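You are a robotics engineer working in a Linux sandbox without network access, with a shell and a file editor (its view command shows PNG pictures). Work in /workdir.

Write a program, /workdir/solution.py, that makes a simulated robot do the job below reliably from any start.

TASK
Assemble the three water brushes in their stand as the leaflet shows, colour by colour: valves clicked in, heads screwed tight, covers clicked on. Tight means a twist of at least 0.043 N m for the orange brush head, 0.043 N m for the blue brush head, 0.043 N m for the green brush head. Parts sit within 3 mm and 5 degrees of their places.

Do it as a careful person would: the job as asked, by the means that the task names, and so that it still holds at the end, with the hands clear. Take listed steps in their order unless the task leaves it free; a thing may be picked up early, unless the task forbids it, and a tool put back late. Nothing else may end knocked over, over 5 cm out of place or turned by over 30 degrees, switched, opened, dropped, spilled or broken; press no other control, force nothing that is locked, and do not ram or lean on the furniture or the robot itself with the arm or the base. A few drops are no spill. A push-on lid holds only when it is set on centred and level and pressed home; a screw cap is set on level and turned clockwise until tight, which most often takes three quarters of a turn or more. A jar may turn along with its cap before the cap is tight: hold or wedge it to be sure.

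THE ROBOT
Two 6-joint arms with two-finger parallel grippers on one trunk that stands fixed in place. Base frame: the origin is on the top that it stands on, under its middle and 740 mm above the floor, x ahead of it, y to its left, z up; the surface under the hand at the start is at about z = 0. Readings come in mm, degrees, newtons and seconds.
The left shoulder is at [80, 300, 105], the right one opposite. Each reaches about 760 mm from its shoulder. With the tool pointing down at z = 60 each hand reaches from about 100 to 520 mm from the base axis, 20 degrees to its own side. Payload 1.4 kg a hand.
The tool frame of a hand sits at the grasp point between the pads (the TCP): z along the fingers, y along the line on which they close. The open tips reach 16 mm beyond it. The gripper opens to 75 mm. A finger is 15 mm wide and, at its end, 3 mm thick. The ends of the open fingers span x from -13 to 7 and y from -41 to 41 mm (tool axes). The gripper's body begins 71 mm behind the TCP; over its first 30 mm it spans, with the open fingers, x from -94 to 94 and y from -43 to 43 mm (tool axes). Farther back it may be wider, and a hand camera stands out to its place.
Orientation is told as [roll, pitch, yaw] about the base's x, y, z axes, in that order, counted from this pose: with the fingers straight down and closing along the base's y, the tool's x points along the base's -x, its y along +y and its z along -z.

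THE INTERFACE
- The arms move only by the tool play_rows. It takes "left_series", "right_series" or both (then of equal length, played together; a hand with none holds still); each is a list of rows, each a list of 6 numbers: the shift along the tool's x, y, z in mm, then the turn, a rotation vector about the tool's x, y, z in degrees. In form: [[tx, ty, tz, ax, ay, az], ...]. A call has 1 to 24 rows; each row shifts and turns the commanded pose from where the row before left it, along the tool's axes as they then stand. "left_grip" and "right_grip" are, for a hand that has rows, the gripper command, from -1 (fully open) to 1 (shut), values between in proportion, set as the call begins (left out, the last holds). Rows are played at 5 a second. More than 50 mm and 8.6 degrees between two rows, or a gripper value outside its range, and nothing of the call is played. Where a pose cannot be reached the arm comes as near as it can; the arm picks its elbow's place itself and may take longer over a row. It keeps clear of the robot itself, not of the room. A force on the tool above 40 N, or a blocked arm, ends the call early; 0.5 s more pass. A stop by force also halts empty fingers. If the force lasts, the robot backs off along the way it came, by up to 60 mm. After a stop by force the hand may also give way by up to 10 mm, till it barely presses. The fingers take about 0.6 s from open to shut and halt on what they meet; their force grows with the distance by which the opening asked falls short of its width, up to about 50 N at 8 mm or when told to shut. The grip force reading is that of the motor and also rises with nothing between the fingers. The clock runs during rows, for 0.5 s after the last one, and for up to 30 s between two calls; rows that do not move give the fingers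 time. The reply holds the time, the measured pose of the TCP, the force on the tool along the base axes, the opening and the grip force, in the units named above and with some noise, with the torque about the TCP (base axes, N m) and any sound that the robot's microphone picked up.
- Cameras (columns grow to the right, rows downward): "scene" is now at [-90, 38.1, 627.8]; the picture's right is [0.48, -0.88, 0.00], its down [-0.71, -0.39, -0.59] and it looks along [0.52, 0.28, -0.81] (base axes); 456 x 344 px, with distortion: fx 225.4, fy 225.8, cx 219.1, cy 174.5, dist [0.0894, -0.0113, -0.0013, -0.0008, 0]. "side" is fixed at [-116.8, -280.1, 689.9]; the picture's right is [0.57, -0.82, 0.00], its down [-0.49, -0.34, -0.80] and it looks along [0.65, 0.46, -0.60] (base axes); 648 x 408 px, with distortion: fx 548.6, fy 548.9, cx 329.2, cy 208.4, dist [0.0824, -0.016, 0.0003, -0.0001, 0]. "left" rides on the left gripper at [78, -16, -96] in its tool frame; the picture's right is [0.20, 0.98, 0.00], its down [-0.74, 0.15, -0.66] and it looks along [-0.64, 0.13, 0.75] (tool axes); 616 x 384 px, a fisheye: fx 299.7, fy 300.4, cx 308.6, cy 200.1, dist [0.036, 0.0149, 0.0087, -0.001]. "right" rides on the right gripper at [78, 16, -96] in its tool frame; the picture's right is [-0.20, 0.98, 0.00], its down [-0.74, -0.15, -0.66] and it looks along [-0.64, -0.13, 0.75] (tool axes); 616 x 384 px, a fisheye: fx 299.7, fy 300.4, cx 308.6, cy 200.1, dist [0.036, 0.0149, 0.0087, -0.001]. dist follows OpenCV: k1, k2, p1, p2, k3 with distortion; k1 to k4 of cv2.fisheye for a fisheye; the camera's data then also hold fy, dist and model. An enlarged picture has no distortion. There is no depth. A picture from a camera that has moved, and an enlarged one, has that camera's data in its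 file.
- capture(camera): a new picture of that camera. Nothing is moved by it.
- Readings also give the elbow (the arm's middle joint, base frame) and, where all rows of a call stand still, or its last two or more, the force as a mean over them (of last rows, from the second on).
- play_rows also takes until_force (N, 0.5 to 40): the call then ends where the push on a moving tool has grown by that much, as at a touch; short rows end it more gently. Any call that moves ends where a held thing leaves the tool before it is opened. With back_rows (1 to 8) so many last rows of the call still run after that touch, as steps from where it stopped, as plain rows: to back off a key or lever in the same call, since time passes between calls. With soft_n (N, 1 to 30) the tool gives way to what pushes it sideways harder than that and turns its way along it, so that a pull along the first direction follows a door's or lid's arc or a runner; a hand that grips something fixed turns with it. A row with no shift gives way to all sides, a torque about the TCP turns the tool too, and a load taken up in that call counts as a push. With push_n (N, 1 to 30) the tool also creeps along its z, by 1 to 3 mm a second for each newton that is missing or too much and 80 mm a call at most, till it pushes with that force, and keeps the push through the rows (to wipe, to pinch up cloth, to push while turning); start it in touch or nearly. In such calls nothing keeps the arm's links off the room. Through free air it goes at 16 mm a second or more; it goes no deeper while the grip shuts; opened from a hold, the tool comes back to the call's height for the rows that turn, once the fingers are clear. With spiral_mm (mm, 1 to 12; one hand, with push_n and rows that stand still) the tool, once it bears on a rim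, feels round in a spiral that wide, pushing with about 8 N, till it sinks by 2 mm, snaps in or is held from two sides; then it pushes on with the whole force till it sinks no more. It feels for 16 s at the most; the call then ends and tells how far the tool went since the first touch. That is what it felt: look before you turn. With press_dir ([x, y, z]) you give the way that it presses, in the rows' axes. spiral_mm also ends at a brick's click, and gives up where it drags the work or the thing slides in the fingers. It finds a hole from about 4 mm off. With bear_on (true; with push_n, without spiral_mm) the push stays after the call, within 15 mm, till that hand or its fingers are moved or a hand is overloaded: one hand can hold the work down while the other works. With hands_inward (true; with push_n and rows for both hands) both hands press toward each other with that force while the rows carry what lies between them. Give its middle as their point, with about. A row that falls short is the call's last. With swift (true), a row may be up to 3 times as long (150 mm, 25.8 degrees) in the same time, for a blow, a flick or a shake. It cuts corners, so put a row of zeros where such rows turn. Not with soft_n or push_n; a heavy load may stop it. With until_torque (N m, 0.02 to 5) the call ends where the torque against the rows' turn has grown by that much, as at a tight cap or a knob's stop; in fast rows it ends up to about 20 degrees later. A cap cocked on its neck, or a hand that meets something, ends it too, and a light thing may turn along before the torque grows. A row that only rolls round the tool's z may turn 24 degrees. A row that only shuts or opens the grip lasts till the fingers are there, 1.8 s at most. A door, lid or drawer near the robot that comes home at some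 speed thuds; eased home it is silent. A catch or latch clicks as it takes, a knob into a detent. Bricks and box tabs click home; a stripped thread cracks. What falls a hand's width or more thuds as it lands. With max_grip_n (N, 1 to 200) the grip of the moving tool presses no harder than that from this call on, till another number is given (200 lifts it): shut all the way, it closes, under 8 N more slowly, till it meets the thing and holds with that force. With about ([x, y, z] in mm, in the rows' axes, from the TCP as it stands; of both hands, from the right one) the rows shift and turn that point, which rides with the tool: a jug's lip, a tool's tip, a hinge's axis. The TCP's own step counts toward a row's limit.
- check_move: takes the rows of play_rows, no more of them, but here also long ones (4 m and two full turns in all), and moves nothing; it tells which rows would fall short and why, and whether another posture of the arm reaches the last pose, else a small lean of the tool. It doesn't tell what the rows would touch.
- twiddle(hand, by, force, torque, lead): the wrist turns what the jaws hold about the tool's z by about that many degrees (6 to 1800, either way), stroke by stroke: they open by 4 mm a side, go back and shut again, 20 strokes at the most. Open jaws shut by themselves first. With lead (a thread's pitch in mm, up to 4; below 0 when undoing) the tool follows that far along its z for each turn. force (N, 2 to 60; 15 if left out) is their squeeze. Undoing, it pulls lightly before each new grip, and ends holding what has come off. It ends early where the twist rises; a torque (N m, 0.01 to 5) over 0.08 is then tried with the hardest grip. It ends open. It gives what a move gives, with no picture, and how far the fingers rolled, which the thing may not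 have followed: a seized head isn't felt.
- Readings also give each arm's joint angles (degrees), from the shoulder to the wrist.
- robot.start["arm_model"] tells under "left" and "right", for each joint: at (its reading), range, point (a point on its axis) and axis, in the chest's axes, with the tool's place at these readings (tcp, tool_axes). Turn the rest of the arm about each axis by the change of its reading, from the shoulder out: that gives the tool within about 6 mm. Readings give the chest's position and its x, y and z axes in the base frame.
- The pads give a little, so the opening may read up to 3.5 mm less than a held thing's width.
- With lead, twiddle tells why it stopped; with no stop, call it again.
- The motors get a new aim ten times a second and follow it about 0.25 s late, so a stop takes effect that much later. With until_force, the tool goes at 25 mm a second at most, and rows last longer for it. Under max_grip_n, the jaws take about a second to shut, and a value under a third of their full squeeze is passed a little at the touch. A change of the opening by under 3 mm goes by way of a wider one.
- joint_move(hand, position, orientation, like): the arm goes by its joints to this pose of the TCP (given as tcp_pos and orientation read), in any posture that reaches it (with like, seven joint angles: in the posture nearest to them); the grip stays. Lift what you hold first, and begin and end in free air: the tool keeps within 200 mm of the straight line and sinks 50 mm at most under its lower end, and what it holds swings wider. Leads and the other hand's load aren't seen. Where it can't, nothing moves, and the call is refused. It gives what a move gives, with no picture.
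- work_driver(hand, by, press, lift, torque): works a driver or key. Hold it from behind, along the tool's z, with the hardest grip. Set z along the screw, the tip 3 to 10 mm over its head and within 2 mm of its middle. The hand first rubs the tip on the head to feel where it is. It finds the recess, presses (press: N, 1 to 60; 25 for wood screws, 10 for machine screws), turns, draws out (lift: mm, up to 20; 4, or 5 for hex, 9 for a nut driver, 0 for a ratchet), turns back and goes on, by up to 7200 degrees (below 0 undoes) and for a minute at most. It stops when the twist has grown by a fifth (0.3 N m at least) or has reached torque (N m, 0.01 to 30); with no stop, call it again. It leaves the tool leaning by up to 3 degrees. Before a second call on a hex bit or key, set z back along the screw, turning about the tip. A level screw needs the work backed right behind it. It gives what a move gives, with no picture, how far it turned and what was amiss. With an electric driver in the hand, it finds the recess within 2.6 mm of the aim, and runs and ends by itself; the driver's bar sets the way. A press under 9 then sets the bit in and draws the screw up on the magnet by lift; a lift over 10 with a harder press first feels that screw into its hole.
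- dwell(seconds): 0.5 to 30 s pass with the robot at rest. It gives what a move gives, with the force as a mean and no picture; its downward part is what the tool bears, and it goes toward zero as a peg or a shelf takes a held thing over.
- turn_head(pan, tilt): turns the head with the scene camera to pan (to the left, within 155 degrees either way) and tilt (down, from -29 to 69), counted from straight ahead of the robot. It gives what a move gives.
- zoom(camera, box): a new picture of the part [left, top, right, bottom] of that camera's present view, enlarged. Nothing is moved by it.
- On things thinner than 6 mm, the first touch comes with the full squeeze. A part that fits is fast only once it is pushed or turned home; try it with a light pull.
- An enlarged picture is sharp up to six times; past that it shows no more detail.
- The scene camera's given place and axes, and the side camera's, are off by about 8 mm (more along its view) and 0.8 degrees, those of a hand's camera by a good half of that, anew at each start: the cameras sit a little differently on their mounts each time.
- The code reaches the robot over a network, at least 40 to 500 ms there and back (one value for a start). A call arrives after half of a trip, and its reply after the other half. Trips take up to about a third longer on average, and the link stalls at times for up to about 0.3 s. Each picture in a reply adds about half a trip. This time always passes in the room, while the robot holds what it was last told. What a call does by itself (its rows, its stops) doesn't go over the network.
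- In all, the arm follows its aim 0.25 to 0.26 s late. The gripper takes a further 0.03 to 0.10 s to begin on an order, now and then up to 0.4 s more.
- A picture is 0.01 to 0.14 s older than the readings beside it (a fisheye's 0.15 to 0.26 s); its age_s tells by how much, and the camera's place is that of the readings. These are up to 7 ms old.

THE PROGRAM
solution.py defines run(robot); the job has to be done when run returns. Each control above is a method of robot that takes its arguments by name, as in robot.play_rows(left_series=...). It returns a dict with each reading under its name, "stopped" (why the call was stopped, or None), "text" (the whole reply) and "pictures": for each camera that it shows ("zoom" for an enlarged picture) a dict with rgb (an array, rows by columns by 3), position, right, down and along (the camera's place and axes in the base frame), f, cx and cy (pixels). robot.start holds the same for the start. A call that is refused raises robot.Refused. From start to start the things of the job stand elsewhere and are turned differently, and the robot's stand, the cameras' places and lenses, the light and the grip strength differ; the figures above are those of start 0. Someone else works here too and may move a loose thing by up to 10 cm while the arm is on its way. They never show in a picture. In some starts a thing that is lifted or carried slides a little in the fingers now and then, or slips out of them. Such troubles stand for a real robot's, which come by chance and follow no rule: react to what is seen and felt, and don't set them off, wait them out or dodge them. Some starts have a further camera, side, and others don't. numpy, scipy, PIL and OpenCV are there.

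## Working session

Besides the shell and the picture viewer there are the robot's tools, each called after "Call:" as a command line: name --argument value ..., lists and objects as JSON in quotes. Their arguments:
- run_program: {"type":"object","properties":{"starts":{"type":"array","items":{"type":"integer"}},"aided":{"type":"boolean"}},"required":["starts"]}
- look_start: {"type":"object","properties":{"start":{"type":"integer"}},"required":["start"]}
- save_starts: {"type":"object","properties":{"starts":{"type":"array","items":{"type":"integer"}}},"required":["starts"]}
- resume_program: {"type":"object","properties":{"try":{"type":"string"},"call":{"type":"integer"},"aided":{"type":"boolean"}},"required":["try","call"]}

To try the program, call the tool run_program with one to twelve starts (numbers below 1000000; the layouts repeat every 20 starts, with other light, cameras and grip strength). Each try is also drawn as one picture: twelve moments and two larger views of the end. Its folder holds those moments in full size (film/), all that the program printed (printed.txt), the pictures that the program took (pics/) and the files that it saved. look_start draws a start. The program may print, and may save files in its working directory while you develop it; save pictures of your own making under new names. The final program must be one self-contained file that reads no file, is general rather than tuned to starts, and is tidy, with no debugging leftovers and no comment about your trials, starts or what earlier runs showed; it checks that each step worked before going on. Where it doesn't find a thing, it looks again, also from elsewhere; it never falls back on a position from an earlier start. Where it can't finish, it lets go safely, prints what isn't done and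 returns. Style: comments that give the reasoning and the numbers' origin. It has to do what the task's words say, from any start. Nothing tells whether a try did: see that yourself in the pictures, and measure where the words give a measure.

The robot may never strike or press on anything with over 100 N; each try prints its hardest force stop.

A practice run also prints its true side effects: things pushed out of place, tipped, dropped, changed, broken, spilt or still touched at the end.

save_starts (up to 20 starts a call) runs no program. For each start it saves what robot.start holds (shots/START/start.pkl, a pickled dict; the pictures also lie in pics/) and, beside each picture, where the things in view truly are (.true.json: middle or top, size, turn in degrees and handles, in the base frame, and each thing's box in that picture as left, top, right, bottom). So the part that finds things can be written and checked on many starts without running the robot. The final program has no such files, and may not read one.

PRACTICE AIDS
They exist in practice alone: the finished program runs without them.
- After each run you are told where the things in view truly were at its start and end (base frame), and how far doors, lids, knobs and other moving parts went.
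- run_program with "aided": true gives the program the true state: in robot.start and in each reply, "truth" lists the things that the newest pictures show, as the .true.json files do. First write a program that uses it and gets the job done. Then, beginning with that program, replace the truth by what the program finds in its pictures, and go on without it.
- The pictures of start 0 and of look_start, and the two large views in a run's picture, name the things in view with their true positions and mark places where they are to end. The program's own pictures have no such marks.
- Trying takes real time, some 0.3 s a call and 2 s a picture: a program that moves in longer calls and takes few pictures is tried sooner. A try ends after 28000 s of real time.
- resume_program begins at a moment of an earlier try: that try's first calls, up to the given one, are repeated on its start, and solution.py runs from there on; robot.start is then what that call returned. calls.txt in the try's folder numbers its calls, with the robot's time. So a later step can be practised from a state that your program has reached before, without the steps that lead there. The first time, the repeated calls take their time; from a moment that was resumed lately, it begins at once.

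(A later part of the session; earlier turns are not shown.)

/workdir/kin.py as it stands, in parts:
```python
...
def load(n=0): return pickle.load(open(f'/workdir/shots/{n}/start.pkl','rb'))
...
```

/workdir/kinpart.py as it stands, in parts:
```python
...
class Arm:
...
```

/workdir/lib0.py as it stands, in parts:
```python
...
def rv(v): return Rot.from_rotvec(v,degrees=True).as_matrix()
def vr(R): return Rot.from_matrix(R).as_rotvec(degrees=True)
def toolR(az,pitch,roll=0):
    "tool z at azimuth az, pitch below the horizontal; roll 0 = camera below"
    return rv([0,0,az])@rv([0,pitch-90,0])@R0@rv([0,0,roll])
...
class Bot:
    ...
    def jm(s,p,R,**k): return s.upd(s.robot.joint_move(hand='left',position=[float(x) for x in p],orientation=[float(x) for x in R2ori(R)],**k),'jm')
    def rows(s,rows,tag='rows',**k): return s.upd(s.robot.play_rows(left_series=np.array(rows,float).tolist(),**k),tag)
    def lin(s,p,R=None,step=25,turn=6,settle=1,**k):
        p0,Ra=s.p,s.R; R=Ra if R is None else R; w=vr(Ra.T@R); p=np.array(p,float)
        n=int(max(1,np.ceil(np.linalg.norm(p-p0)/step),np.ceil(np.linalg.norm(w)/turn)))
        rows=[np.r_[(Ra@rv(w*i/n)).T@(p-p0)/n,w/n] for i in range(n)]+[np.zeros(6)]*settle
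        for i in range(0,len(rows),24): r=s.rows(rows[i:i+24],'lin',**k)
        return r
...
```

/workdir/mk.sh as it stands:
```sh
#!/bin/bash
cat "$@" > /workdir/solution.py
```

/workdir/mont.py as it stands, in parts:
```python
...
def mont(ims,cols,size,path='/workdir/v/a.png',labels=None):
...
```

```bash
cd /workdir; cat study.py; cat study4.py; cat study5.py
```

```text
import numpy as np, cv2, pickle, sys
from lib0 import *
from scipy.optimize import least_squares
from scipy.ndimage import map_coordinates
def seg(a,b,step=4):
    a=np.array(a,float);b=np.array(b,float);L=np.linalg.norm(b-a);n=max(2,int(L/step)); t=(np.arange(n)+.5)/n
    return np.c_[a+t[:,None]*(b-a),np.tile((b-a)/L,(n,1))]
def rect(cx,cy,z,lx,ly,step=4,inset=1.5):
    o=[]
    for s in(-1,1):
        o.append(seg([cx-lx/2+inset,cy+s*ly/2,z],[cx+lx/2-inset,cy+s*ly/2,z],step)); o.append(seg([cx+s*lx/2,cy-ly/2+inset,z],[cx+s*lx/2,cy+ly/2-inset,z],step))
    return np.vstack(o)
def circ(c,r,n=24):
    a=np.arange(n)*2*np.pi/n
    return np.c_[c[0]+r*np.cos(a),c[1]+r*np.sin(a),np.full(n,c[2]),-np.sin(a),np.cos(a),0*a]
def lineN(a,b,n):
    a=np.array(a,float);b=np.array(b,float); t=(np.arange(n)+.5)/n
    return np.c_[a+t[:,None]*(b-a),np.tile((b-a)/np.linalg.norm(b-a),(n,1))]
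def rectN(cx,cy,z,lx,ly,nx,ny,inset=1.):
    o=[]
    for s in(-1,1):
        o.append(lineN([cx-lx/2+inset,cy+s*ly/2,z],[cx+lx/2-inset,cy+s*ly/2,z],nx)); o.append(lineN([cx+s*lx/2,cy-ly/2+inset,z],[cx+s*lx/2,cy+ly/2-inset,z],ny))
    return np.vstack(o)
NAMES='L W ztop pitch hr ly ll lw sx sl sw sz'.split()
S0=np.array([180,40,49,60,7.7,14.5,28,8,335,160,20,22.])
def world(s):
    L,W,zt,pitch,hr,ly,ll,lw,sx,sl,sw,sz=s
    E=[rectN(485,180,zt,L,W,40,12)]
    for k in(-1,0,1):
        E+=[circ([485+k*pitch,180,zt],hr),rectN(485+k*pitch,180+ly,zt+.1,ll,lw,8,3)]
    E+=[rectN(sx,190,sz,sw,sl,6,30),rectN(485,160,9,680,320,100,50)]
    return np.vstack(E)
def handmask(c,r,margin=10):
    R=ori2R(r['left_orientation']);p=np.array(r['left_tcp_pos']);g=r['left_opening']/2
    m=np.zeros(c['rgb'].shape[:2],np.uint8)
    for s in(-1,1):
        P=np.array([[x,s*(g+y),z] for x,y,z in [(7,0,16),(7,3,16),(-3,0,16),(-3,3,16),(7,8,-15),(-50,0,-38),(7,2,-60),(7,26,-60),(7,26,-45),(-94,2,-55),(-94,26,-55)]])
        cv2.fillConvexPoly(m,cv2.convexHull(project(c,P@R.T+p).astype(np.int32)),1)
    P=np.array([[x,y,-60] for x in(7,-94) for y in (-65,0,65)]+[[7,-65,-90],[7,65,-90]])
    cv2.fillConvexPoly(m,cv2.convexHull(project(c,P@R.T+p).astype(np.int32)),1)
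    return cv2.dilate(m,np.ones((2*margin+1,)*2,np.uint8))
def withpose(c,x):
    R=rv(x[3:])@camR(c); return dict(c,position=c['position']+x[:3],right=R[:,0],down=R[:,1],along=R[:,2])
def uvn(c,E):
    u=project(c,E[:,:3]); t=project(c,E[:,:3]+.1*E[:,3:6])-u; t/=np.linalg.norm(t,axis=1)[:,None]+1e-12
    return u,np.c_[-t[:,1],t[:,0]]
def search(img,u,n,reach):
    s=np.arange(-reach-1,reach+1.01,.5); t=np.c_[n[:,1],-n[:,0]]
    prof=0
    for k in(-1,0,1):
        X=(u+k*t)[:,None,:]+s[None,:,None]*n[:,None,:]
        prof=prof+cv2.remap(img,X[...,0].astype(np.float32),X[...,1].astype(np.float32),cv2.INTER_CUBIC,borderMode=cv2.BORDER_REPLICATE)/3
    g=np.linalg.norm(prof[:,2:]-prof[:,:-2],axis=2); s=s[1:-1]
    pk=(g[:,1:-1]>=g[:,:-2])&(g[:,1:-1]>=g[:,2:])
    i=1+np.argmax(g[:,1:-1]*pk*np.exp(-.5*(s[1:-1]/reach)**2),1); j=np.arange(len(u))
    a,b,c=g[j,i-1],g[j,i],g[j,i+1]
    return s[i]+.25*(a-c)/np.minimum(a-2*b+c,-1e-6), b*pk[j,i-1]
def visible(c,E,mask):
    u=project(c,E[:,:3]);h,w=mask.shape
    ok=(u[:,0]>4)&(u[:,0]<w-5)&(u[:,1]>4)&(u[:,1]<h-5)&((E[:,:3]-c['position'])@c['along']>10)
    ok[ok]=mask[u[ok,1].astype(int),u[ok,0].astype(int)]==0
    return ok
def track(c,s,x0=None):
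    E=world(s); img=cv2.GaussianBlur(c['rgb'].astype(np.float32),(0,0),.6); mask=handmask(c,c['r'])
    x=np.zeros(6) if x0 is None else x0.copy()
    if x0 is None:
        sm=cv2.GaussianBlur(img,(0,0),2); gx=cv2.Sobel(sm,-1,1,0); gy=cv2.Sobel(sm,-1,0,1); best=(-1,)
        Rc=camR(c); Es=E[:-300]; ok=visible(c,Es,mask); h,w=mask.shape
        for rz in(-4,-2,0,2,4):
          for dz in (-8,0,8):
            xx=np.r_[Rc[:,2]*dz,Rc[:,2]*rz]; u,n=uvn(withpose(c,xx),Es[ok])
            D=np.mgrid[-40:41:2,-40:41:2].reshape(2,-1).T
            U=np.round(u[None]+D[:,None]).astype(int); U[...,0]=np.clip(U[...,0],0,w-1);U[...,1]=np.clip(U[...,1],0,h-1)
            sc=(np.sqrt(np.linalg.norm(gx[U[...,1],U[...,0]]*n[None,:,:1]+gy[U[...,1],U[...,0]]*n[None,:,1:],axis=2))*(1-mask[U[...,1],U[...,0]])).mean(1)
            if sc.max()>best[0]: best=(sc.max(),u+D[sc.argmax()])
        x=least_squares(lambda x:np.r_[(project(withpose(c,x),Es[ok,:3])-best[1]).ravel(),x[:3]*2],x).x
    for reach in ((8,8,6,4,3,2,2) if x0 is None else (2,2)):
        cc=withpose(c,x); ok=visible(cc,E,mask); u,n=uvn(cc,E[ok]); d,g=search(img,u,n,reach); k=g>5
        idx=np.where(ok)[0][k]; tgt=(u+d[:,None]*n)[k]; n=n[k]
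        f=lambda x:((project(withpose(c,x),E[idx,:3])-tgt)*n).sum(1)
        x=least_squares(lambda x:np.r_[f(x),x[:3]/20,x[3:]/10],x,loss='cauchy',f_scale=reach/6).x
    return x,idx,tgt,n,f(x)
def draw(c,x,s,scale=1):
    im=np.ascontiguousarray(c['rgb'][:,:,::-1]); im=cv2.resize(im,None,fx=scale,fy=scale); E=world(s); cc=withpose(c,x); ok=visible(cc,E,handmask(c,c['r']))
    for u in project(cc,E[ok,:3]): cv2.circle(im,tuple(np.round(((u+.5)*scale-.5)*16).astype(int)),12,(0,0,255),-1,cv2.LINE_AA,4)
    return im[::-1,::-1]
if __name__=='__main__':
    from mont import mont
    L=pickle.load(open('runs/009_start0/log.pkl','rb'))+[]
    out=[]
    for i in (0,5,6,8,25,30,35,40,45):
        x,idx,tgt,n,r=track(L[i],S0); print(i,x,len(idx),np.median(abs(r))); out.append(draw(L[i],x,S0))
    mont(out,3,(616,384))
import pickle,numpy as np,sys
from kin import Arm,load,IDX
from lib0 import *
from scipy.optimize import least_squares
D=pickle.load(open('kinstudy.pkl','rb'))
def torque(a,q):
    p,R,P,A=a.fk(q,True)
    ms=[(1.2,(P[1]+P[2])/2,1),(1.0,(P[2]+P[3])/2,2),(.45,(P[3]+P[4])/2,3),(.4,P[5],4),(.7,p+R@[-40,0,-90],5)]
    return np.array([sum(np.cross((c-P[j])/1000,[0,0,-9.81*m])@A[j] for m,c,l in ms if l>=j) for j in range(6)])
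for st,L in D.items():
    a=Arm(load(st)); L=[d for d in L if d['res']<.2 and d['tag']=='pose']
    for d in L:
        q=np.array(d['r']['left_joint angles'])[IDX]; p=np.array(d['r']['left_tcp_pos']); R=ori2R(d['r']['left_orientation'])
        q,_=a.ik(p,R,q)
        d['q']=q; d['tau']=torque(a,q); pf,Rf=a.fk(q)
        d['mt']=Rf.T@(d['C']-pf); d['mR']=Rf.T@d['Rc']
        d['Ct']=d['C']+d['x'][:3]; d['Rt']=rv(d['x'][3:])@d['Rc']
    def res(t,dq,dp):
        out=[]
        for d in L:
            p,R,P,A=a.fk(d['q']+dq(d,t[6:]),True); out.append(np.r_[p+dp(d,t[6:],P,A)+R@(d['mt']+t[:3])-d['Ct'],4*vr(R@rv(t[3:6])@d['mR']@d['Rt'].T)])
        return np.array(out)
    def fit(dq,dp,n,name,pr=.03):
        t=least_squares(lambda t:np.r_[res(t,dq,dp).ravel(),t[:3]/5,t[3:6]/.5,t[6:]*pr],np.zeros(6+n),loss='soft_l1').x
        r=res(t,dq,dp)/[1,1,1,4,4,4]; print(st,name,len(L),'rms',r.std(0),'mount',t[:6],'\n       ',t[6:]); return r
    U=lambda v:v/np.linalg.norm(v)
    fit(lambda d,t:t[:6],lambda d,t,P,A:t[6:9],9,'off+base')
    fit(lambda d,t:t[:6]+np.r_[0,t[9:11],0,0,0]*d['tau'],lambda d,t,P,A:t[6:9],11,'off+base+tau')
    fit(lambda d,t:t[:6],lambda d,t,P,A:t[6:9]+t[9]*U(P[2]-P[1])+t[10]*U(P[3]-P[2])+t[11]*U(P[1]-P[0]-[0,0,41]),12,'off+base+len')
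import pickle,numpy as np,sys
from kin import Arm,load,IDX
from lib0 import *
from scipy.optimize import least_squares
D=pickle.load(open('kinstudy.pkl','rb'))
def torque(a,q):
    p,R,P,A=a.fk(q,True)
    ms=[(1.2,(P[1]+P[2])/2,1),(1.0,(P[2]+P[3])/2,2),(.45,(P[3]+P[4])/2,3),(.4,P[5],4),(.7,p+R@[-40,0,-90],5)]
    return np.array([sum(np.cross((c-P[j])/1000,[0,0,-9.81*m])@A[j] for m,c,l in ms if l>=j) for j in range(6)])
for st,L in D.items():
    a=Arm(load(st)); L=[d for d in L if d['res']<.2 and d['tag']=='pose']
    for d in L:
        q=np.array(d['r']['left_joint angles'])[IDX]; p=np.array(d['r']['left_tcp_pos']); R=ori2R(d['r']['left_orientation'])
        d['q']=q; d['tau']=torque(a,q); d['p']=p; d['R']=R
        d['mt']=R.T@(d['C']-p); d['mR']=R.T@d['Rc']; _,_,J=a.jac(q); d['Jp']=J[:3]*np.pi/180; d['Jr']=J[3:]
        d['Ct']=d['C']+d['x'][:3]; d['Rt']=rv(d['x'][3:])@d['Rc']@d['mR'].T
        d['dp']=d['Ct']-d['Rt']@d['mt']-p
    def fit(feat,name):
        A=np.vstack([np.c_[d['Rt'],feat(d)] for d in L]); y=np.concatenate([d['dp'] for d in L])
        t=least_squares(lambda t:np.r_[A@t-y,t*.05],np.zeros(A.shape[1]),loss='soft_l1').x; r=(A@t-y).reshape(-1,3)
        print(st,name,r.std(0),t); return t
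    t=fit(lambda d:np.zeros((3,0)),'mount')
    fit(lambda d:np.eye(3),'const')
    fit(lambda d:d['Jp'],'J')
    fit(lambda d:np.c_[d['Jp'],np.eye(3)],'J+const')
    fit(lambda d:np.c_[d['Jp'],(d['Jp']*d['tau'])[:,1:5]],'J+tau')
    if st in(9,):
        for d in L: print(d['q'],d['dp']-d['Rt']@t,np.linalg.solve(np.r_[d['Jp'],d['Jr']],np.r_[d['dp']-d['Rt']@t,vr(d['Rt']@d['R'].T)]))
```

View /workdir/start0/pics/000_side.png

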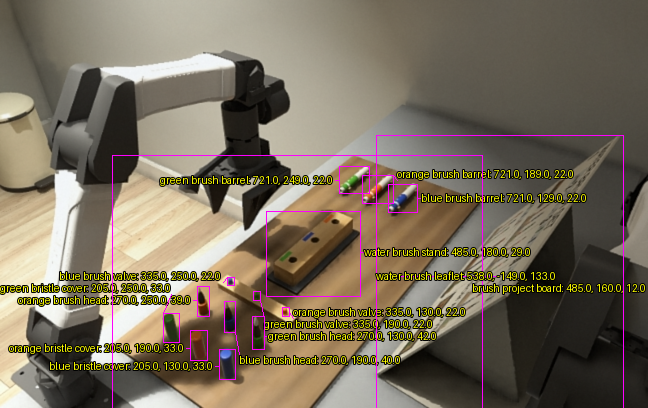

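```bash
cd /workdir; cat e1.py; ls runs runs/010*; head -c 3000 runs/010*/log.txt; cat kin.py | head -30; cat poses.py | head -40
```

```text
def run(robot):
    b=Bot(robot); a=Arm(robot.start)
    b.lin(b.p+[0,0,30])
    R=toolR(-20,58); p=np.array([485,180,150.])
    b.jm(p,R); q0,_=a.ik(p,R,[15,20,70,50,90,0]); out=[]
    def go(q,n=1):
        nonlocal p,R
        p1,R1=a.fk(q); r=b.rows([np.r_[R.T@(p1-p),vr(R.T@R1)]]+[np.zeros(6)]*n); p,R=p1,R1
        out.append((q,a.ik(b.p,b.R,q)[0],np.array(r['left_joint angles'])[IDX],r['left_contact_force'],r['time_s']))
    for j in range(6):
        for d in [0,.15,.3,.45,.6,.9,1.2,1.2,1.2,1.05,.9,.75,.6,.45,.3,.15,0,-.3,-.6,-.6,-.3,0]:
            go(q0+np.eye(6)[j]*d*(1 if j<3 else 1.5))
    pickle.dump((q0,out),open('sweep.pkl','wb'))
runs:
002_start1
003_start0
004_start0
005_start0
006_start0
007_start0
008_start0
009_start0
009_start1
009_start16
009_start9
010_start0
010_start9

runs/010_start0:
calls.txt
film
film.png
log.txt
pics
printed.txt
solution.py
sweep.pkl

runs/010_start9:
calls.txt
film
film.png
log.txt
pics
printed.txt
solution.py
sweep.pkl
==> runs/010_start0/log.txt <==
lin 1.3  [397.4, 296.5, 143.2] [-0.4, 0.6, 0.1] F [-3.5, -0.2, -2.8] [-0.03, 0.0, 0.01] g 74.9 0.0 q [0.3, 25.8, 68.7, 86.0, 89.6, 0.4] 
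jm 2.4  [486.0, 180.0, 147.5] [-0.1, -31.5, -19.7] F [2.4, -1.7, 0.6] [0.02, 0.06, 0.07] g 74.9 0.1 q [15.2, 18.4, 80.8, 49.4, 87.5, -3.9] 
rows 3.5  [485.7, 179.6, 147.7] [-0.1, -31.5, -19.9] F [1.2, 0.0, 0.2] [-0.02, 0.03, 0.01] g 74.9 0.1 q [15.2, 18.3, 80.9, 49.4, 87.4, -4.0] 
rows 4.6  [485.2, 179.0, 147.5] [-0.1, -31.5, -20.0] F [1.9, -1.1, 0.8] [0.03, -0.01, 0.01] g 74.9 0.0 q [15.3, 18.3, 81.0, 49.4, 87.4, -4.0] 
rows 5.7  [484.5, 178.0, 148.5] [-0.1, -31.6, -20.1] F [1.7, -0.1, 0.4] [-0.01, -0.01, 0.02] g 74.9 0.1 q [15.5, 18.2, 81.0, 49.4, 87.5, -4.0] 
rows 6.8  [484.5, 177.7, 148.4] [-0.1, -31.6, -20.1] F [1.0, 0.0, 0.5] [0.03, -0.01, 0.01] g 74.9 0.1 q [15.5, 18.2, 81.0, 49.4, 87.5, -3.9] 
rows 8.0  [484.1, 176.3, 148.5] [0.0, -31.6, -20.6] F [1.0, 0.2, 1.0] [-0.02, 0.02, 0.02] g 74.9 0.1 q [15.7, 18.1, 81.0, 49.4, 87.5, -4.1] 
rows 9.2  [482.7, 173.6, 148.2] [0.0, -31.6, -20.9] F [0.2, 0.6, 0.4] [-0.02, 0.0, -0.06] g 74.9 0.1 q [16.2, 18.0, 81.1, 49.4, 87.6, -4.0] 
rows 10.3  [482.1, 171.9, 147.6] [-0.1, -31.6, -21.1] F [-2.2, 0.8, -2.4] [-0.02, -0.05, -0.02] g 74.9 0.1 q [16.4, 18.0, 81.4, 49.2, 87.5, -4.0] 
rows 11.4  [482.1, 171.9, 147.8] [-0.1, -31.6, -21.1] F [-0.5, -0.6, -1.0] [-0.01, 0.02, -0.03] g 74.9 0.1 q [16.4, 18.0, 81.4, 49.2, 87.5, -4.0] 
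rows 12.5  [482.1, 171.9, 147.9] [-0.1, -31.6, -21.1] F [0.0, -0.7, -0.5] [0.0, -0.02, -0.03] g 74.9 0.0 q [16.4, 18.0, 81.4, 49.2, 87.5, -4.0] 
rows 13.6  [482.5, 172.5, 148.0] [-0.1, -31.6, -21.0] F [-0.8, 0.4, -0.8] [0.0, -0.01, 0.05] g 74.9 0.1 q [16.2, 18.0, 81.3, 49.2, 87.4, -4.1] 
rows 14.7  [482.5, 172.7, 148.1] [-0.1, -31.7, -21.0] F [0.4, 0.0, -0.4] [-0.01, 0.0, 0.02] g 74.9 0.1 q [16.2, 18.0, 81.3, 49.2, 87.4, -4.1] 
rows 15.8  [482.9, 173.4, 148.4] [0.0, -31.7, -21.0] F [0.2, -0.6, -0.8] [-0.01, 0.02, 0.03] g 74.9 0.0 q [16.1, 18.0, 81.3, 49.2, 87.4, -4.2] 
rows 16.9  [482.7, 174.1, 148.9] [-0.1, -31.6, -20.6] F [-0.5, 0.8, -0.6] [-0.02, -0.01, -0.02] g 74.9 0.1 q [16.0, 18.0, 81.1, 49.4, 87.5, -3.9] 
rows 18.0  [483.3, 175.2, 149.3] [-0.1, -31.7, -20.5] F [-0.3, 0.2, -1.2] [0.0, -0.01, 0.03] g 74.9 0.0 q [15.9, 18.0, 81.1, 49.4, 87.5, -4.0] 
rows 19.1  [483.9, 177.4, 149.2] [0.0, -31.7, -20.4] F [-0.9, -0.1, 0.1] [-0.02, 0.0, 0.0] g 74.9 0.0 q [15.6, 18.0, 81.1, 49.4, 87.5, -4.1] 
rows 20.2  [483.9, 178.0, 149.3] [0.0, -31.7, -20.4] F [-1.5, -0.3, -0.8] [-0.01, -0.03, 0.02] g 74.9 0.0 q [15.5, 18.0, 81.1, 49.4, 87.5, -4.1] 
rows 21.3  [485.2, 180.5, 147.8] [-0.2, -31.8, -19.7] F [-0.1, -0.7, 0.5] [0.01, -0.01, -0.02] g 74.9 0.0 q [15.1, 17.9, 81.5, 48.9, 87.4, -3.9] 
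rows 22.4  [485.5, 181.7, 147.9] [0.0, -31.8, -19.7] F [1.3, -0.1, 0.6] [0.01, 0.02, -0.02] g 74.9 0.0 q [15.0, 17.9, 81.5, 48.9, 87.5, -4.0] 
rows 23.5  [485.6, 183.1, 148.5] [0.0, -31.7, -19.5] F [-2.0, -0.1, -0.8] [0.03, -0.05, 0.0] g 74.9 0.0 q [14.8, 18.0, 81.3, 49.2, 8
==> runs/010_start9/log.txt <==
lin 1.1  [396.3, 296.3, 148.0] [-0.4, 1.0, -0.1] F [1.4, -0.2, 1.1] [-0.02, 0.05, 0.03] g 75.0 0.1 q [0.4, 26.1, 67.3, 87.6, 89.6, 0.3] left hand out of reach, approached as far as the arm can: row 2 (row 2: joint 4 at its end (1 is at the shoulder); short by 12.0 mm and 0.0 degrees)
jm 2.2  [485.5, 178.8, 149.3] [0.1, -31.9, -20.0] F [3.5, -1.2, 2.1] [-0.03, 0.04, -0.01] g 75.0 0.1 q [15.4, 17.9, 81.2, 49.0, 87.7, -3.9] 
rows 3.2  [485.5, 179.0, 148.8] [0.0, -31.9, -19.8] F [1.6, 0.1, 1.0] [0.0, -0.01, 0.01] g 75.0 0.2 q [15.3, 18.0, 81.2, 49.0, 87.6, -3.8] 
rows 4.3  [485.1, 178.7, 148.1] [0.0, -31.8, -19.9] F [1.0, -0.6, 1.5] [0.02, -0.01, -0.02] g 75.0 0.1 q [15.4, 18.0, 81.3, 49.0, 87.6, -3.8] 
rows 5.4  [484.3, 178.6, 148.2] [-0.1, -31.6, -20.1] F [-0.1, 0.3, -0.9] [-0.02, -0.02, 0.03] g 75.0 0.1 q [15.4, 18.0, 81.2, 49.3, 87.5, -4.0] 
rows 6.6  [484.2, 177.3, 148.6] [-0.1, -31.6, -20.3] F [0.4, 0.4, -0.7] [-0.08, -0.06, -0.02] g 75.0 0.1 q [15.6, 18.0, 81.2, 49.2, 87.5, -4.0] 
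rows 7.6  [483.6, 176.3, 148.6] [-0.1, -31.7, -20.4] F [-0.1, -0.4, -1.2] [-0.01, -0.03, -0.02] g 75.0 0.0 q [15.8, 18.0, 81.2, 49.2, 87.5, -3.9] 
rows 8.7  [483.4, 173.0, 148.8] [0.0, -31.8, -20.9] F [1.8, 0.1, 0.6] [-0.03, 0.03, 0.03] g 75.0 0.1 q [16.1, 18.0, 81.2, 49.1, 87.5, -4.0] 
rows 9.8  [482.6, 171.1, 148.7] [0.0, -31.8, -21.1] F [0.5, 0.1, -0.1] [0.01, 0.02, -0.04] g 75.0 0.0 q [16.4, 18.0, 81.2, 49.1, 87.5, -4.0] 
rows 10.8  [482.6, 171.1, 148.7] [0.0, -31.8, -21.1] F [0.0, 0.5, -0.6] [0.01, 0.0, -0.05] g 75.0 0.0 q [16.4, 18.0, 81.2, 49.1, 87.5, -4.0] 
rows 11.9  [482.6, 171.1, 148.7] [0.0, -31.8, -21.1] F [0.8, 0.1, 0.6] [-0.01, 0.03, -0.04] g 75.0 0.0 q [16.4, 18.0, 81.2, 49.1, 87.5, -4.0] 
rows 13.0  [482.6, 171.1, 148.7] [0.0, -31.8, -21.1] F [0.8, 1.0, -0.3] [0.01, 0.04, -0.06] g 75.0 0.1 q [16.4, 18.0, 81.2, 49.1, 87.5, -4.0] 
rows 14.1  [483.0, 171.9, 148.7] [0.0, -31.8, -21.0] F [0.7, -0.4, -0.2] [0.02, -0.03, 0.01] g 75.0 0.0 q [16.3, 18.0, 81.2, 49.1, 87.5, -4.0] 
rows 15.1  [483.1, 172.7, 148.8] [0.0, -31.8, -21.0] F [-0.4, -1.0, -0.5] [-0.03, 0.01, 0.01] g 75.0 0.1 q [16.2, 18.0, 81.2, 49.1, 87.5, -4.1] 
rows 16.2  [483.4, 173.4, 149.7] [0.0, -31.7, -20.7] F [-0.9, -0.6, -0.5] [-0.03, -0.03, -0.02] g 75.0 0.0 q [16.1, 18.0, 81.0, 49.4, 87.5, -3.9] 
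rows 17.3  [483.6, 174.3, 149.7] [0.0, -31.7, -20.6] F [0.0, -0.4, -0.7] [-0.02, 0.0, 0.01] g 75.0 0.1 q [16.0, 18.0, 81.0, 49.4, 87.5, -3.9] 
rows 18.4  [484.2, 176.8, 149.6] [0.0, -31.8, -20.4] F [-0.5, 0.1, -1.1] [-0.01, 0.01, 0.02] g 75.0 0.0 q [15.7, 18.0, 81.0, 49.4, 87.5, -4.1] 
rows 19.4  [484.4, 178.0, 149.6] [0.1, -31.7, -20.4] F [0.2, -0.3, 0.2] [0.03, 0.03, 0.02] g 75.0 0.1 q [15.5, 18.0, 81.0, 49.4, 87.5, -4.2] 
rows 20.5  [484.3, 178.2, 149.4] [0.0, -31.7, -20.2] F [-0.1, 0.0, 0.1] [-0.04, -0.02, -0.02] g 75.0 0.0 q [15.5, 18.0, 81.0, 49.3, 87.6, -4.0] 
rows 21.6  [485.2, 181.8, 148.8] [0.1, -31.6, -19.9] F [0.9, -0.1, 0.5] [-0.01, 0.01, 0.01] g 75.0 0.0 q [15.0, 18.0, 81.1, 49.3, 87.import numpy as np, pickle
from scipy.spatial.transform import Rotation as Rot
from scipy.optimize import least_squares
R0=np.diag([-1.,1,-1])
def ori2R(o): return Rot.from_euler('xyz',o,degrees=True).as_matrix()@R0
def R2ori(R): return Rot.from_matrix(R@R0).as_euler('xyz',degrees=True)
def rot(axis,deg):
    a=np.asarray(axis,float); a=a/np.linalg.norm(a); t=np.radians(deg)
    K=np.array([[0,-a[2],a[1]],[a[2],0,-a[0]],[-a[1],a[0],0]])
    return np.eye(3)+np.sin(t)*K+(1-np.cos(t))*K@K
IDX=[0,1,3,4,5,6]
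class Arm:
    def __init__(s,start,hand='left'):
        m=start['arm_model'][hand]; c=np.array(start['chest position'])
        s.at=np.array(m['at'])[IDX]; s.lim=np.array(m['range'])[IDX]
        s.pt=np.array(m['point'])[IDX]+c; s.ax=np.array(m['axis'])[IDX]; s.ax/=np.linalg.norm(s.ax,axis=1)[:,None]
        s.tcp=np.array(m['tcp'])+c; s.R=Rot.from_matrix(np.array(m['tool_axes']).T).as_matrix()
    def fk(s,q,full=False):
        R=np.eye(3); t=np.zeros(3); P=[];A=[]
        for i in range(6):
            P.append(R@s.pt[i]+t); A.append(R@s.ax[i])
            Ri=rot(s.ax[i],q[i]-s.at[i]); t=t+R@(s.pt[i]-Ri@s.pt[i]); R=R@Ri
        if full: return R@s.tcp+t,R@s.R,np.array(P),np.array(A)
        return R@s.tcp+t,R@s.R
    def jac(s,q):
        p,R,P,A=s.fk(q,True)
        return p,R,np.vstack([np.cross(A,p-P).T,A.T])
    def ik(s,p,R,q0,it=60,margin=0):
        q=np.array(q0,float)
        for k in range(it):
POSES=[([347.0, 221.0, 187.0], 1, 57, 0), ([378.0, 167.0, 111.0], -55, 64, 0), ([350.0, 137.0, 179.0], 19, 51, 0), ([381.0, 166.0, 131.0], 43, 63, 0), ([335.0, 189.0, 197.0], -51, 79, 0), ([375.0, 141.0, 160.0], -5, 67, -6), ([486.0, 257.0, 134.0], -87, 51, 180), ([378.0, 218.0, 128.0], -59, 67, 0), ([412.0, 118.0, 154.0], -36, 73, 0), ([373.0, 177.0, 150.0], 7, 62, 14), ([385.0, 158.0, 159.0], -27, 51, 0), ([376.0, 215.0, 113.0], -84, 54, 0), ([413.0, 193.0, 133.0], -33, 69, 0), ([393.0, 240.0, 154.0], -83, 52, 180), ([387.0, 247.0, 124.0], -66, 58, 0), ([410.0, 165.0, 125.0], -87, 84, 0), ([420.0, 155.0, 120.0], -24, 50, 0), ([334.0, 176.0, 114.0], -58, 55, 0), ([416.0, 270.0, 147.0], -75, 45, 11), ([394.0, 220.0, 157.0], -4, 55, 0), ([374.0, 233.0, 184.0], -88, 54, 180), ([411.0, 138.0, 140.0], -18, 54, 0), ([494.0, 295.0, 149.0], -70, 47, 0), ([334.0, 220.0, 139.0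], -61, 54, 0), ([487.0, 198.0, 112.0], 61, 52, 0), ([417.0, 118.0, 155.0], 12, 71, 0), ([346.0, 294.0, 131.0], -34, 56, 0), ([436.0, 231.0, 165.0], -83, 39, 180)]
```

```bash
cd /workdir; python3 -c "
import matplotlib; print(matplotlib.__version__)" ; cat > pl.py <<'E'
import numpy as np,cv2
def plot(series,size=(400,260),title='',lim=None):
    "series: list of (x,y,colour)"
    im=np.full((size[1],size[0],3),255,np.uint8)
    X=np.concatenate([np.asarray(s[0],float) for s in series]);Y=np.concatenate([np.asarray(s[1],float) for s in series])
    x0,x1,y0,y1=X.min(),X.max(),Y.min(),Y.max()
    if lim: y0,y1=lim
    f=lambda x,y:np.c_[30+(np.asarray(x)-x0)/(x1-x0+1e-9)*(size[0]-40),size[1]-20-(np.asarray(y)-y0)/(y1-y0+1e-9)*(size[1]-40)].astype(np.int32)
    if y0<0<y1: cv2.polylines(im,[f([x0,x1],[0,0])],False,(200,200,200),1)
    for x,y,c in series:
        u=f(x,y); cv2.polylines(im,[u],False,c,1,cv2.LINE_AA)
        for p in u: cv2.circle(im,tuple(p),1,c,-1)
    cv2.putText(im,f'{title} x[{x0:.2f},{x1:.2f}] y[{y0:.2f},{y1:.2f}]',(4,12),0,.4,(0,0,0),1)
    return im
E
python3 -c "
import pickle,numpy as np
from pl import plot
from mont import mont
ims=[]
q0,o=pickle.load(open('runs/010_start0/sweep.pkl','rb'))
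C=np.array([x[0] for x in o])-q0; M=np.array([x[1] for x in o])-q0
q0,o=pickle.load(open('runs/010_start9/sweep.pkl','rb'));M2=np.array([x[1] for x in o])-q0
for j in range(6):
    t=np.arange(len(C)); ims.append(plot([(t,C[:,j],(0,0,0)),(t,M[:,j],(0,0,255)),(t,M2[:,j],(255,0,0))],(700,260),str(j)))
mont(ims,2,(700,260))
"
```

```text
Traceback (most recent call last):
  File "<string>", line 2, in <module>
    import matplotlib; print(matplotlib.__version__)
    ^^^^^^^^^^^^^^^^^
ModuleNotFoundError: No module named 'matplotlib'
```

View /workdir/v/a.png

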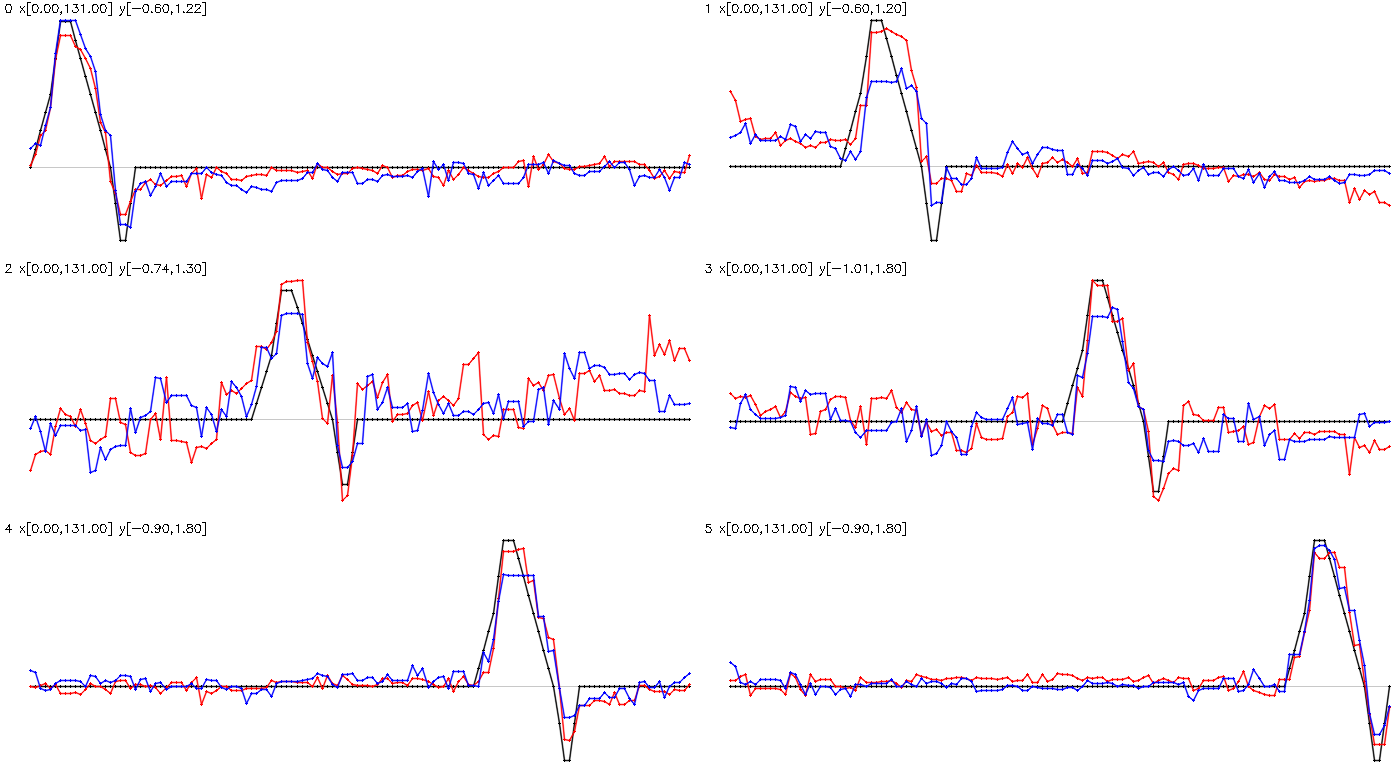

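```bash
cd /workdir; cat > e1.py <<'E'
def run(robot):
    b=Bot(robot); a=Arm(robot.start); rng=np.random.default_rng(0)
    b.lin(b.p+[0,0,20])
    out={}
    R=toolR(-10,58); p=np.array([485,180,150.]); b.jm(p,R)
    def go(p1,R1,n=1,m=1,**k):
        nonlocal p,R
        w=vr(R.T@R1)
        r=b.rows([np.r_[(R@rv(w*i/m)).T@(p1-p)/m,w/m] for i in range(m)]+[np.zeros(6)]*n,**k); p,R=p1,R1
    for meth in ('g.8','g.4','zero','slow','dither','g.8n0'):
        for t in range(4):
            T=np.array([485,180,150.])+rng.uniform(-10,10,3); RT=toolR(-10+rng.uniform(-5,5),58)
            go(T,RT,1,2); E=[np.r_[b.p-T,vr(b.R@RT.T)]]
            for it in range(8):
                e=T-b.p
                if meth=='g.8': go(p+.8*e,R)
                if meth=='g.8n0': go(p+.8*e,R,0)
                if meth=='g.4': go(p+.4*e,R)
                if meth=='zero': go(p,R,5)
                if meth=='slow': go(p+.6*e,R,1,8)
                if meth=='dither':
                    d=np.array([.05,.05,.05,0,0,0]); b.rows([d,-d]*4)
                E.append(np.r_[b.p-T,vr(b.R@RT.T)])
            out[meth,t]=np.array(E)
    pickle.dump(out,open('sweep.pkl','wb'))
E
./mk.sh lib0.py kinpart.py e1.py
```

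```text
(no output)
```

Call:
run_program --starts '[0]'

```text
start 0: the program ran to its end; ended at 348 s after 218 calls; force stops 0; side effects: none; picture: runs/011_start0/film.png
truly, at the start (base frame, mm): orange brush barrel middle [721.0, 189.0, 22.0], turned 90.0 degrees; blue brush barrel middle [721.0, 129.0, 22.0], turned 90.0 degrees; green brush barrel middle [721.0, 249.0, 22.0], turned 90.0 degrees; orange brush valve middle [335.0, 130.0, 22.0], turned 180.0 degrees; orange brush head middle [270.0, 250.0, 39.0], turned 180.0 degrees; orange bristle cover middle [205.0, 190.0, 33.0], turned 180.0 degrees; blue brush valve middle [335.0, 250.0, 22.0], turned 180.0 degrees; blue brush head middle [270.0, 190.0, 40.0], turned 180.0 degrees; blue bristle cover middle [205.0, 130.0, 33.0], turned 180.0 degrees; green brush valve middle [335.0, 190.0, 22.0], turned 180.0 degrees; green brush head middle [270.0, 130.0, 42.0], turned 180.0 degrees; green bristle cover middle [205.0, 250.0, 33.0], turned 180.0 degrees; water brush stand middle [485.0, 180.0, 29.0], turned 180.0 degrees; brush project board middle [485.0, 160.0, 12.0], turned 180.0 degrees; water brush leaflet middle [538.0, -149.0, 133.0], turned 178.0 degrees
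truly, at the end (base frame, mm): orange brush barrel middle [721.0, 189.0, 22.0], turned 90.0 degrees; blue brush barrel middle [721.0, 129.0, 22.0], turned 90.0 degrees; green brush barrel middle [721.0, 249.0, 22.0], turned 90.0 degrees; orange brush valve middle [335.0, 130.0, 22.0], turned 180.0 degrees; orange brush head middle [270.0, 250.0, 39.0], turned 180.0 degrees; orange bristle cover middle [205.0, 190.0, 33.0], turned 180.0 degrees; blue brush valve middle [335.0, 250.0, 22.0], turned 180.0 degrees; blue brush head middle [270.0, 190.0, 40.0], turned 180.0 degrees; blue bristle cover middle [205.0, 130.0, 33.0], turned 180.0 degrees; green brush valve middle [335.0, 190.0, 22.0], turned 180.0 degrees; green brush head middle [270.0, 130.0, 42.0], turned 180.0 degrees; green bristle cover middle [205.0, 250.0, 33.0], turned 180.0 degrees; water brush stand middle [485.0, 180.0, 29.0], turned 180.0 degrees; brush project board middle [485.0, 160.0, 12.0], turned 180.0 degrees; water brush leaflet middle [538.0, -149.0, 133.0], turned 178.0 degrees
```

```bash
cd /workdir; python3 -c "
import pickle,numpy as np
np.set_printoptions(precision=1,suppress=True,linewidth=200)
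o=pickle.load(open('runs/011_start0/sweep.pkl','rb'))
for k,E in o.items(): print(k,' '.join('(%.1f %.1f %.1f)'%tuple(e[:3]) for e in E))
"
```

```text
('g.8', 0) (-1.0 -0.2 1.8) (-0.0 -0.1 1.2) (-0.0 0.1 0.6) (0.3 0.0 0.3) (-0.2 0.0 -0.9) (-0.2 0.0 -1.0) (0.6 -0.2 -0.1) (0.5 -0.3 -0.0) (0.5 -0.3 -0.0)
('g.8', 1) (-0.6 -1.7 1.4) (-0.4 -1.1 0.9) (0.0 0.2 0.3) (0.0 0.2 0.3) (0.0 0.3 0.2) (0.0 0.3 0.2) (-0.5 0.3 -1.3) (-0.6 -0.1 -1.3) (0.3 -0.1 0.2)
('g.8', 2) (1.4 -0.7 -3.0) (-0.6 -0.3 -0.7) (-0.7 0.2 -0.6) (-0.2 0.2 0.3) (-0.2 0.2 0.3) (0.0 0.1 0.7) (0.1 0.1 0.7) (0.1 0.1 0.7) (0.1 0.1 0.7)
('g.8', 3) (-0.9 0.3 1.0) (0.5 -0.1 1.7) (0.5 0.0 1.6) (-0.0 1.5 -2.5) (-0.6 -0.8 -1.3) (-0.0 -0.8 0.7) (-0.0 -0.8 0.7) (0.3 0.0 0.6) (0.2 -0.3 0.3)
('g.4', 0) (-0.7 -2.3 -2.7) (-0.2 -0.7 -2.6) (-0.1 0.1 -1.3) (-0.1 0.1 -1.0) (-0.1 0.2 -0.9) (0.0 0.2 -0.8) (-0.6 -1.4 -0.1) (0.2 -0.0 0.6) (0.3 -0.0 0.7)
('g.4', 1) (1.7 -0.9 -2.5) (1.0 -0.5 -1.5) (-0.3 -0.1 -0.9) (-0.4 -0.1 -0.9) (-0.4 -0.1 -0.9) (-0.4 0.0 -0.9) (-0.7 0.4 -0.8) (-0.6 0.1 -0.5) (-0.6 0.1 -0.5)
('g.4', 2) (-0.9 -2.0 0.2) (-0.5 -0.7 0.2) (-0.2 0.6 0.5) (0.5 0.4 0.6) (0.4 0.2 0.7) (0.5 0.3 0.7) (0.3 0.0 0.6) (0.3 0.0 0.6) (0.4 0.4 0.5)
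('g.4', 3) (-0.8 -0.2 -2.4) (-0.7 -0.0 -2.2) (-0.4 0.1 -0.7) (-0.3 0.1 -0.6) (-0.3 0.1 -0.6) (0.2 -0.3 2.3) (0.5 -0.2 3.1) (0.5 -0.2 2.9) (-0.5 0.6 0.1)
('zero', 0) (0.7 0.8 -2.6) (0.7 0.6 -2.9) (0.7 0.6 -2.9) (0.7 0.6 -2.9) (0.6 0.6 -2.9) (0.6 0.7 -2.9) (0.6 0.7 -2.9) (0.6 0.7 -2.8) (0.5 0.7 -2.8)
('zero', 1) (-0.3 -0.4 1.1) (-0.3 -0.5 1.2) (-0.3 -0.5 1.2) (-0.2 -0.4 1.3) (-0.2 -0.4 1.3) (-0.2 -0.4 1.3) (-0.1 -0.4 1.3) (-0.1 -0.4 1.3) (-0.1 -0.4 1.3)
('zero', 2) (-1.1 0.5 2.5) (-1.1 0.5 2.4) (-1.1 0.4 2.4) (-1.1 0.4 2.3) (-1.1 0.4 2.3) (-1.1 0.3 2.3) (-1.1 0.3 2.2) (-1.1 0.3 2.2) (-1.1 0.2 2.1)
('zero', 3) (-1.5 -2.0 -4.1) (-1.5 -2.0 -4.1) (-1.5 -1.9 -4.1) (-1.5 -1.9 -4.1) (-1.5 -1.8 -4.0) (-1.5 -1.8 -4.0) (-1.5 -1.7 -4.0) (-1.5 -1.7 -3.9) (-1.5 -1.6 -3.9)
('slow', 0) (-0.3 -0.1 -5.3) (0.2 0.1 -0.2) (0.3 0.1 -0.1) (0.3 0.1 -0.0) (0.3 0.1 0.1) (0.4 0.1 0.2) (0.4 0.1 0.3) (0.4 0.4 0.2) (0.4 0.4 0.3)
('slow', 1) (-0.2 2.1 0.5) (-0.2 1.0 0.4) (-0.3 -0.2 0.4) (-0.3 -0.3 0.4) (-0.3 -0.3 0.4) (-0.3 -0.4 0.4) (-0.2 -0.5 0.4) (-0.2 -0.5 0.4) (-0.2 -0.5 0.4)
('slow', 2) (-0.5 -1.3 -1.9) (-0.4 -0.1 -2.0) (-0.1 -0.0 -1.1) (0.1 -0.5 0.6) (0.2 -0.5 0.8) (0.3 -0.1 0.9) (0.2 -0.1 1.1) (-0.6 0.3 -1.1) (-0.6 0.2 -1.1)
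('slow', 3) (-0.8 -1.4 1.6) (-1.2 -0.9 1.3) (-0.8 -0.2 0.9) (-0.5 0.0 0.9) (0.0 -0.5 -1.0) (0.0 -0.5 -1.0) (0.0 -0.5 -0.9) (-0.1 -0.8 -0.8) (0.1 0.0 -0.7)
('dither', 0) (-0.9 -4.5 -1.1) (-1.0 -4.4 -1.0) (-1.0 -4.3 -1.0) (-1.0 -4.3 -1.0) (-1.1 -4.2 -1.0) (-1.1 -4.1 -1.0) (-1.2 -3.7 -0.7) (-1.2 -3.6 -0.7) (-1.2 -3.7 -0.8)
('dither', 1) (-2.0 -1.5 2.5) (-2.8 -2.3 2.2) (-2.8 -2.4 2.3) (-2.8 -2.4 2.3) (-1.9 -2.3 2.5) (-1.8 -2.1 2.5) (-1.8 -2.2 2.5) (-1.8 -2.2 2.5) (-2.0 -1.9 2.4)
('dither', 2) (-3.3 -2.0 -2.4) (-3.1 -1.7 -2.3) (-3.0 -1.7 -2.2) (-3.0 -1.7 -2.1) (-3.0 -1.7 -2.0) (-2.9 -1.7 -1.9) (-2.8 -1.4 -1.7) (-2.8 -1.4 -1.7) (-2.7 -1.4 -1.5)
('dither', 3) (-2.8 -2.1 2.2) (-2.7 -2.1 2.2) (-2.7 -2.0 2.3) (-2.6 -2.0 2.3) (-2.6 -2.1 2.4) (-2.5 -2.1 2.4) (-2.5 -2.0 2.4) (-2.4 -2.0 2.5) (-2.4 -2.0 2.5)
('g.8n0', 0) (-3.5 -0.6 3.5) (-1.1 -1.6 0.3) (-0.5 -0.2 0.0) (-0.4 0.1 0.0) (-0.4 0.1 -0.1) (0.0 0.6 -1.3) (0.3 -0.4 -0.3) (0.4 -0.4 -0.3) (0.3 -0.5 -0.2)
('g.8n0', 1) (-0.4 -2.6 -0.1) (-0.1 -1.3 -0.3) (0.1 -0.8 -0.3) (-0.8 -1.5 0.2) (-0.5 1.3 0.1) (-0.6 1.0 -0.0) (-0.5 0.2 0.3) (-0.5 0.1 0.4) (0.2 0.2 1.2)
('g.8n0', 2) (0.0 -2.1 0.3) (-0.9 -1.2 -0.4) (-0.7 -0.7 -0.5) (-0.6 -0.2 -0.3) (-0.4 0.6 -0.0) (-0.7 -0.1 -0.3) (0.6 -0.1 1.5) (0.4 -0.5 1.7) (-0.8 0.6 -1.1)
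('g.8n0', 3) (-0.7 -2.3 -2.0) (-0.8 -1.1 -1.8) (-0.8 -0.4 -0.3) (-0.8 -0.4 -0.2) (-0.5 -0.5 1.4) (-0.1 0.5 1.7) (-0.1 0.3 1.8) (-0.4 0.3 -0.4) (-0.4 0.3 -0.5)
```

```bash
cd /workdir; python3 -c "
from kin import load
from mont import mont
import numpy as np
s=load(0); c=s['pictures']['left']; print({k:v for k,v in c.items() if k!='rgb'})
mont([np.ascontiguousarray(load(i)['pictures']['left']['rgb'][::-1,::-1,::-1]) for i in range(20)],4,(462,288),labels=list(range(20)))
"; python3 mont.py 7
```

```text
{'position': array([321.7, 280.4, 209.9]), 'right': array([-0.2042,  0.9789, -0.0026]), 'down': array([0.7472, 0.1576, 0.6456]), 'along': array([ 0.6324,  0.13  , -0.7637]), 'f': 299.7, 'cx': 308.6, 'cy': 200.1, 'fy': 300.4, 'dist': array([ 0.036 ,  0.0149,  0.0087, -0.001 ]), 'model': 'fisheye', 'age_s': 0.2}
0 left  (384, 616, 3) 299.7
1 left (270, 190, 40) (616, 616, 3) 1221.2
2 left (270, 130, 40) (616, 616, 3) 1082.2
3 left (270, 250, 40) (616, 616, 3) 1073.0
4 left (335, 190, 28) (616, 616, 3) 1392.7
5 left  (384, 616, 3) 299.7
6 left (205, 190, 35) (616, 616, 3) 1214.8
7 left (270, 190, 40) (616, 616, 3) 1418.5
8 left  (384, 616, 3) 299.7
9 left (335, 190, 28) (616, 616, 3) 1215.8
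10 left  (384, 616, 3) 299.7
11 left (425, 180, 49) (616, 616, 3) 1221.2
12 left (485, 180, 49) (616, 616, 3) 1433.2
13 left  (384, 616, 3) 299.7
14 left (545, 180, 49) (616, 616, 3) 1215.8
15 left (575, 180, 49) (616, 616, 3) 1245.5
16 left  (384, 616, 3) 299.7
17 left (680, 249, 22) (616, 616, 3) 1179.4
18 left (740, 249, 22) (616, 616, 3) 1212.6
19 left  (384, 616, 3) 299.7
20 left (680, 189, 22) (616, 616, 3) 1184.5
21 left (740, 189, 22) (616, 616, 3) 1208.4
```

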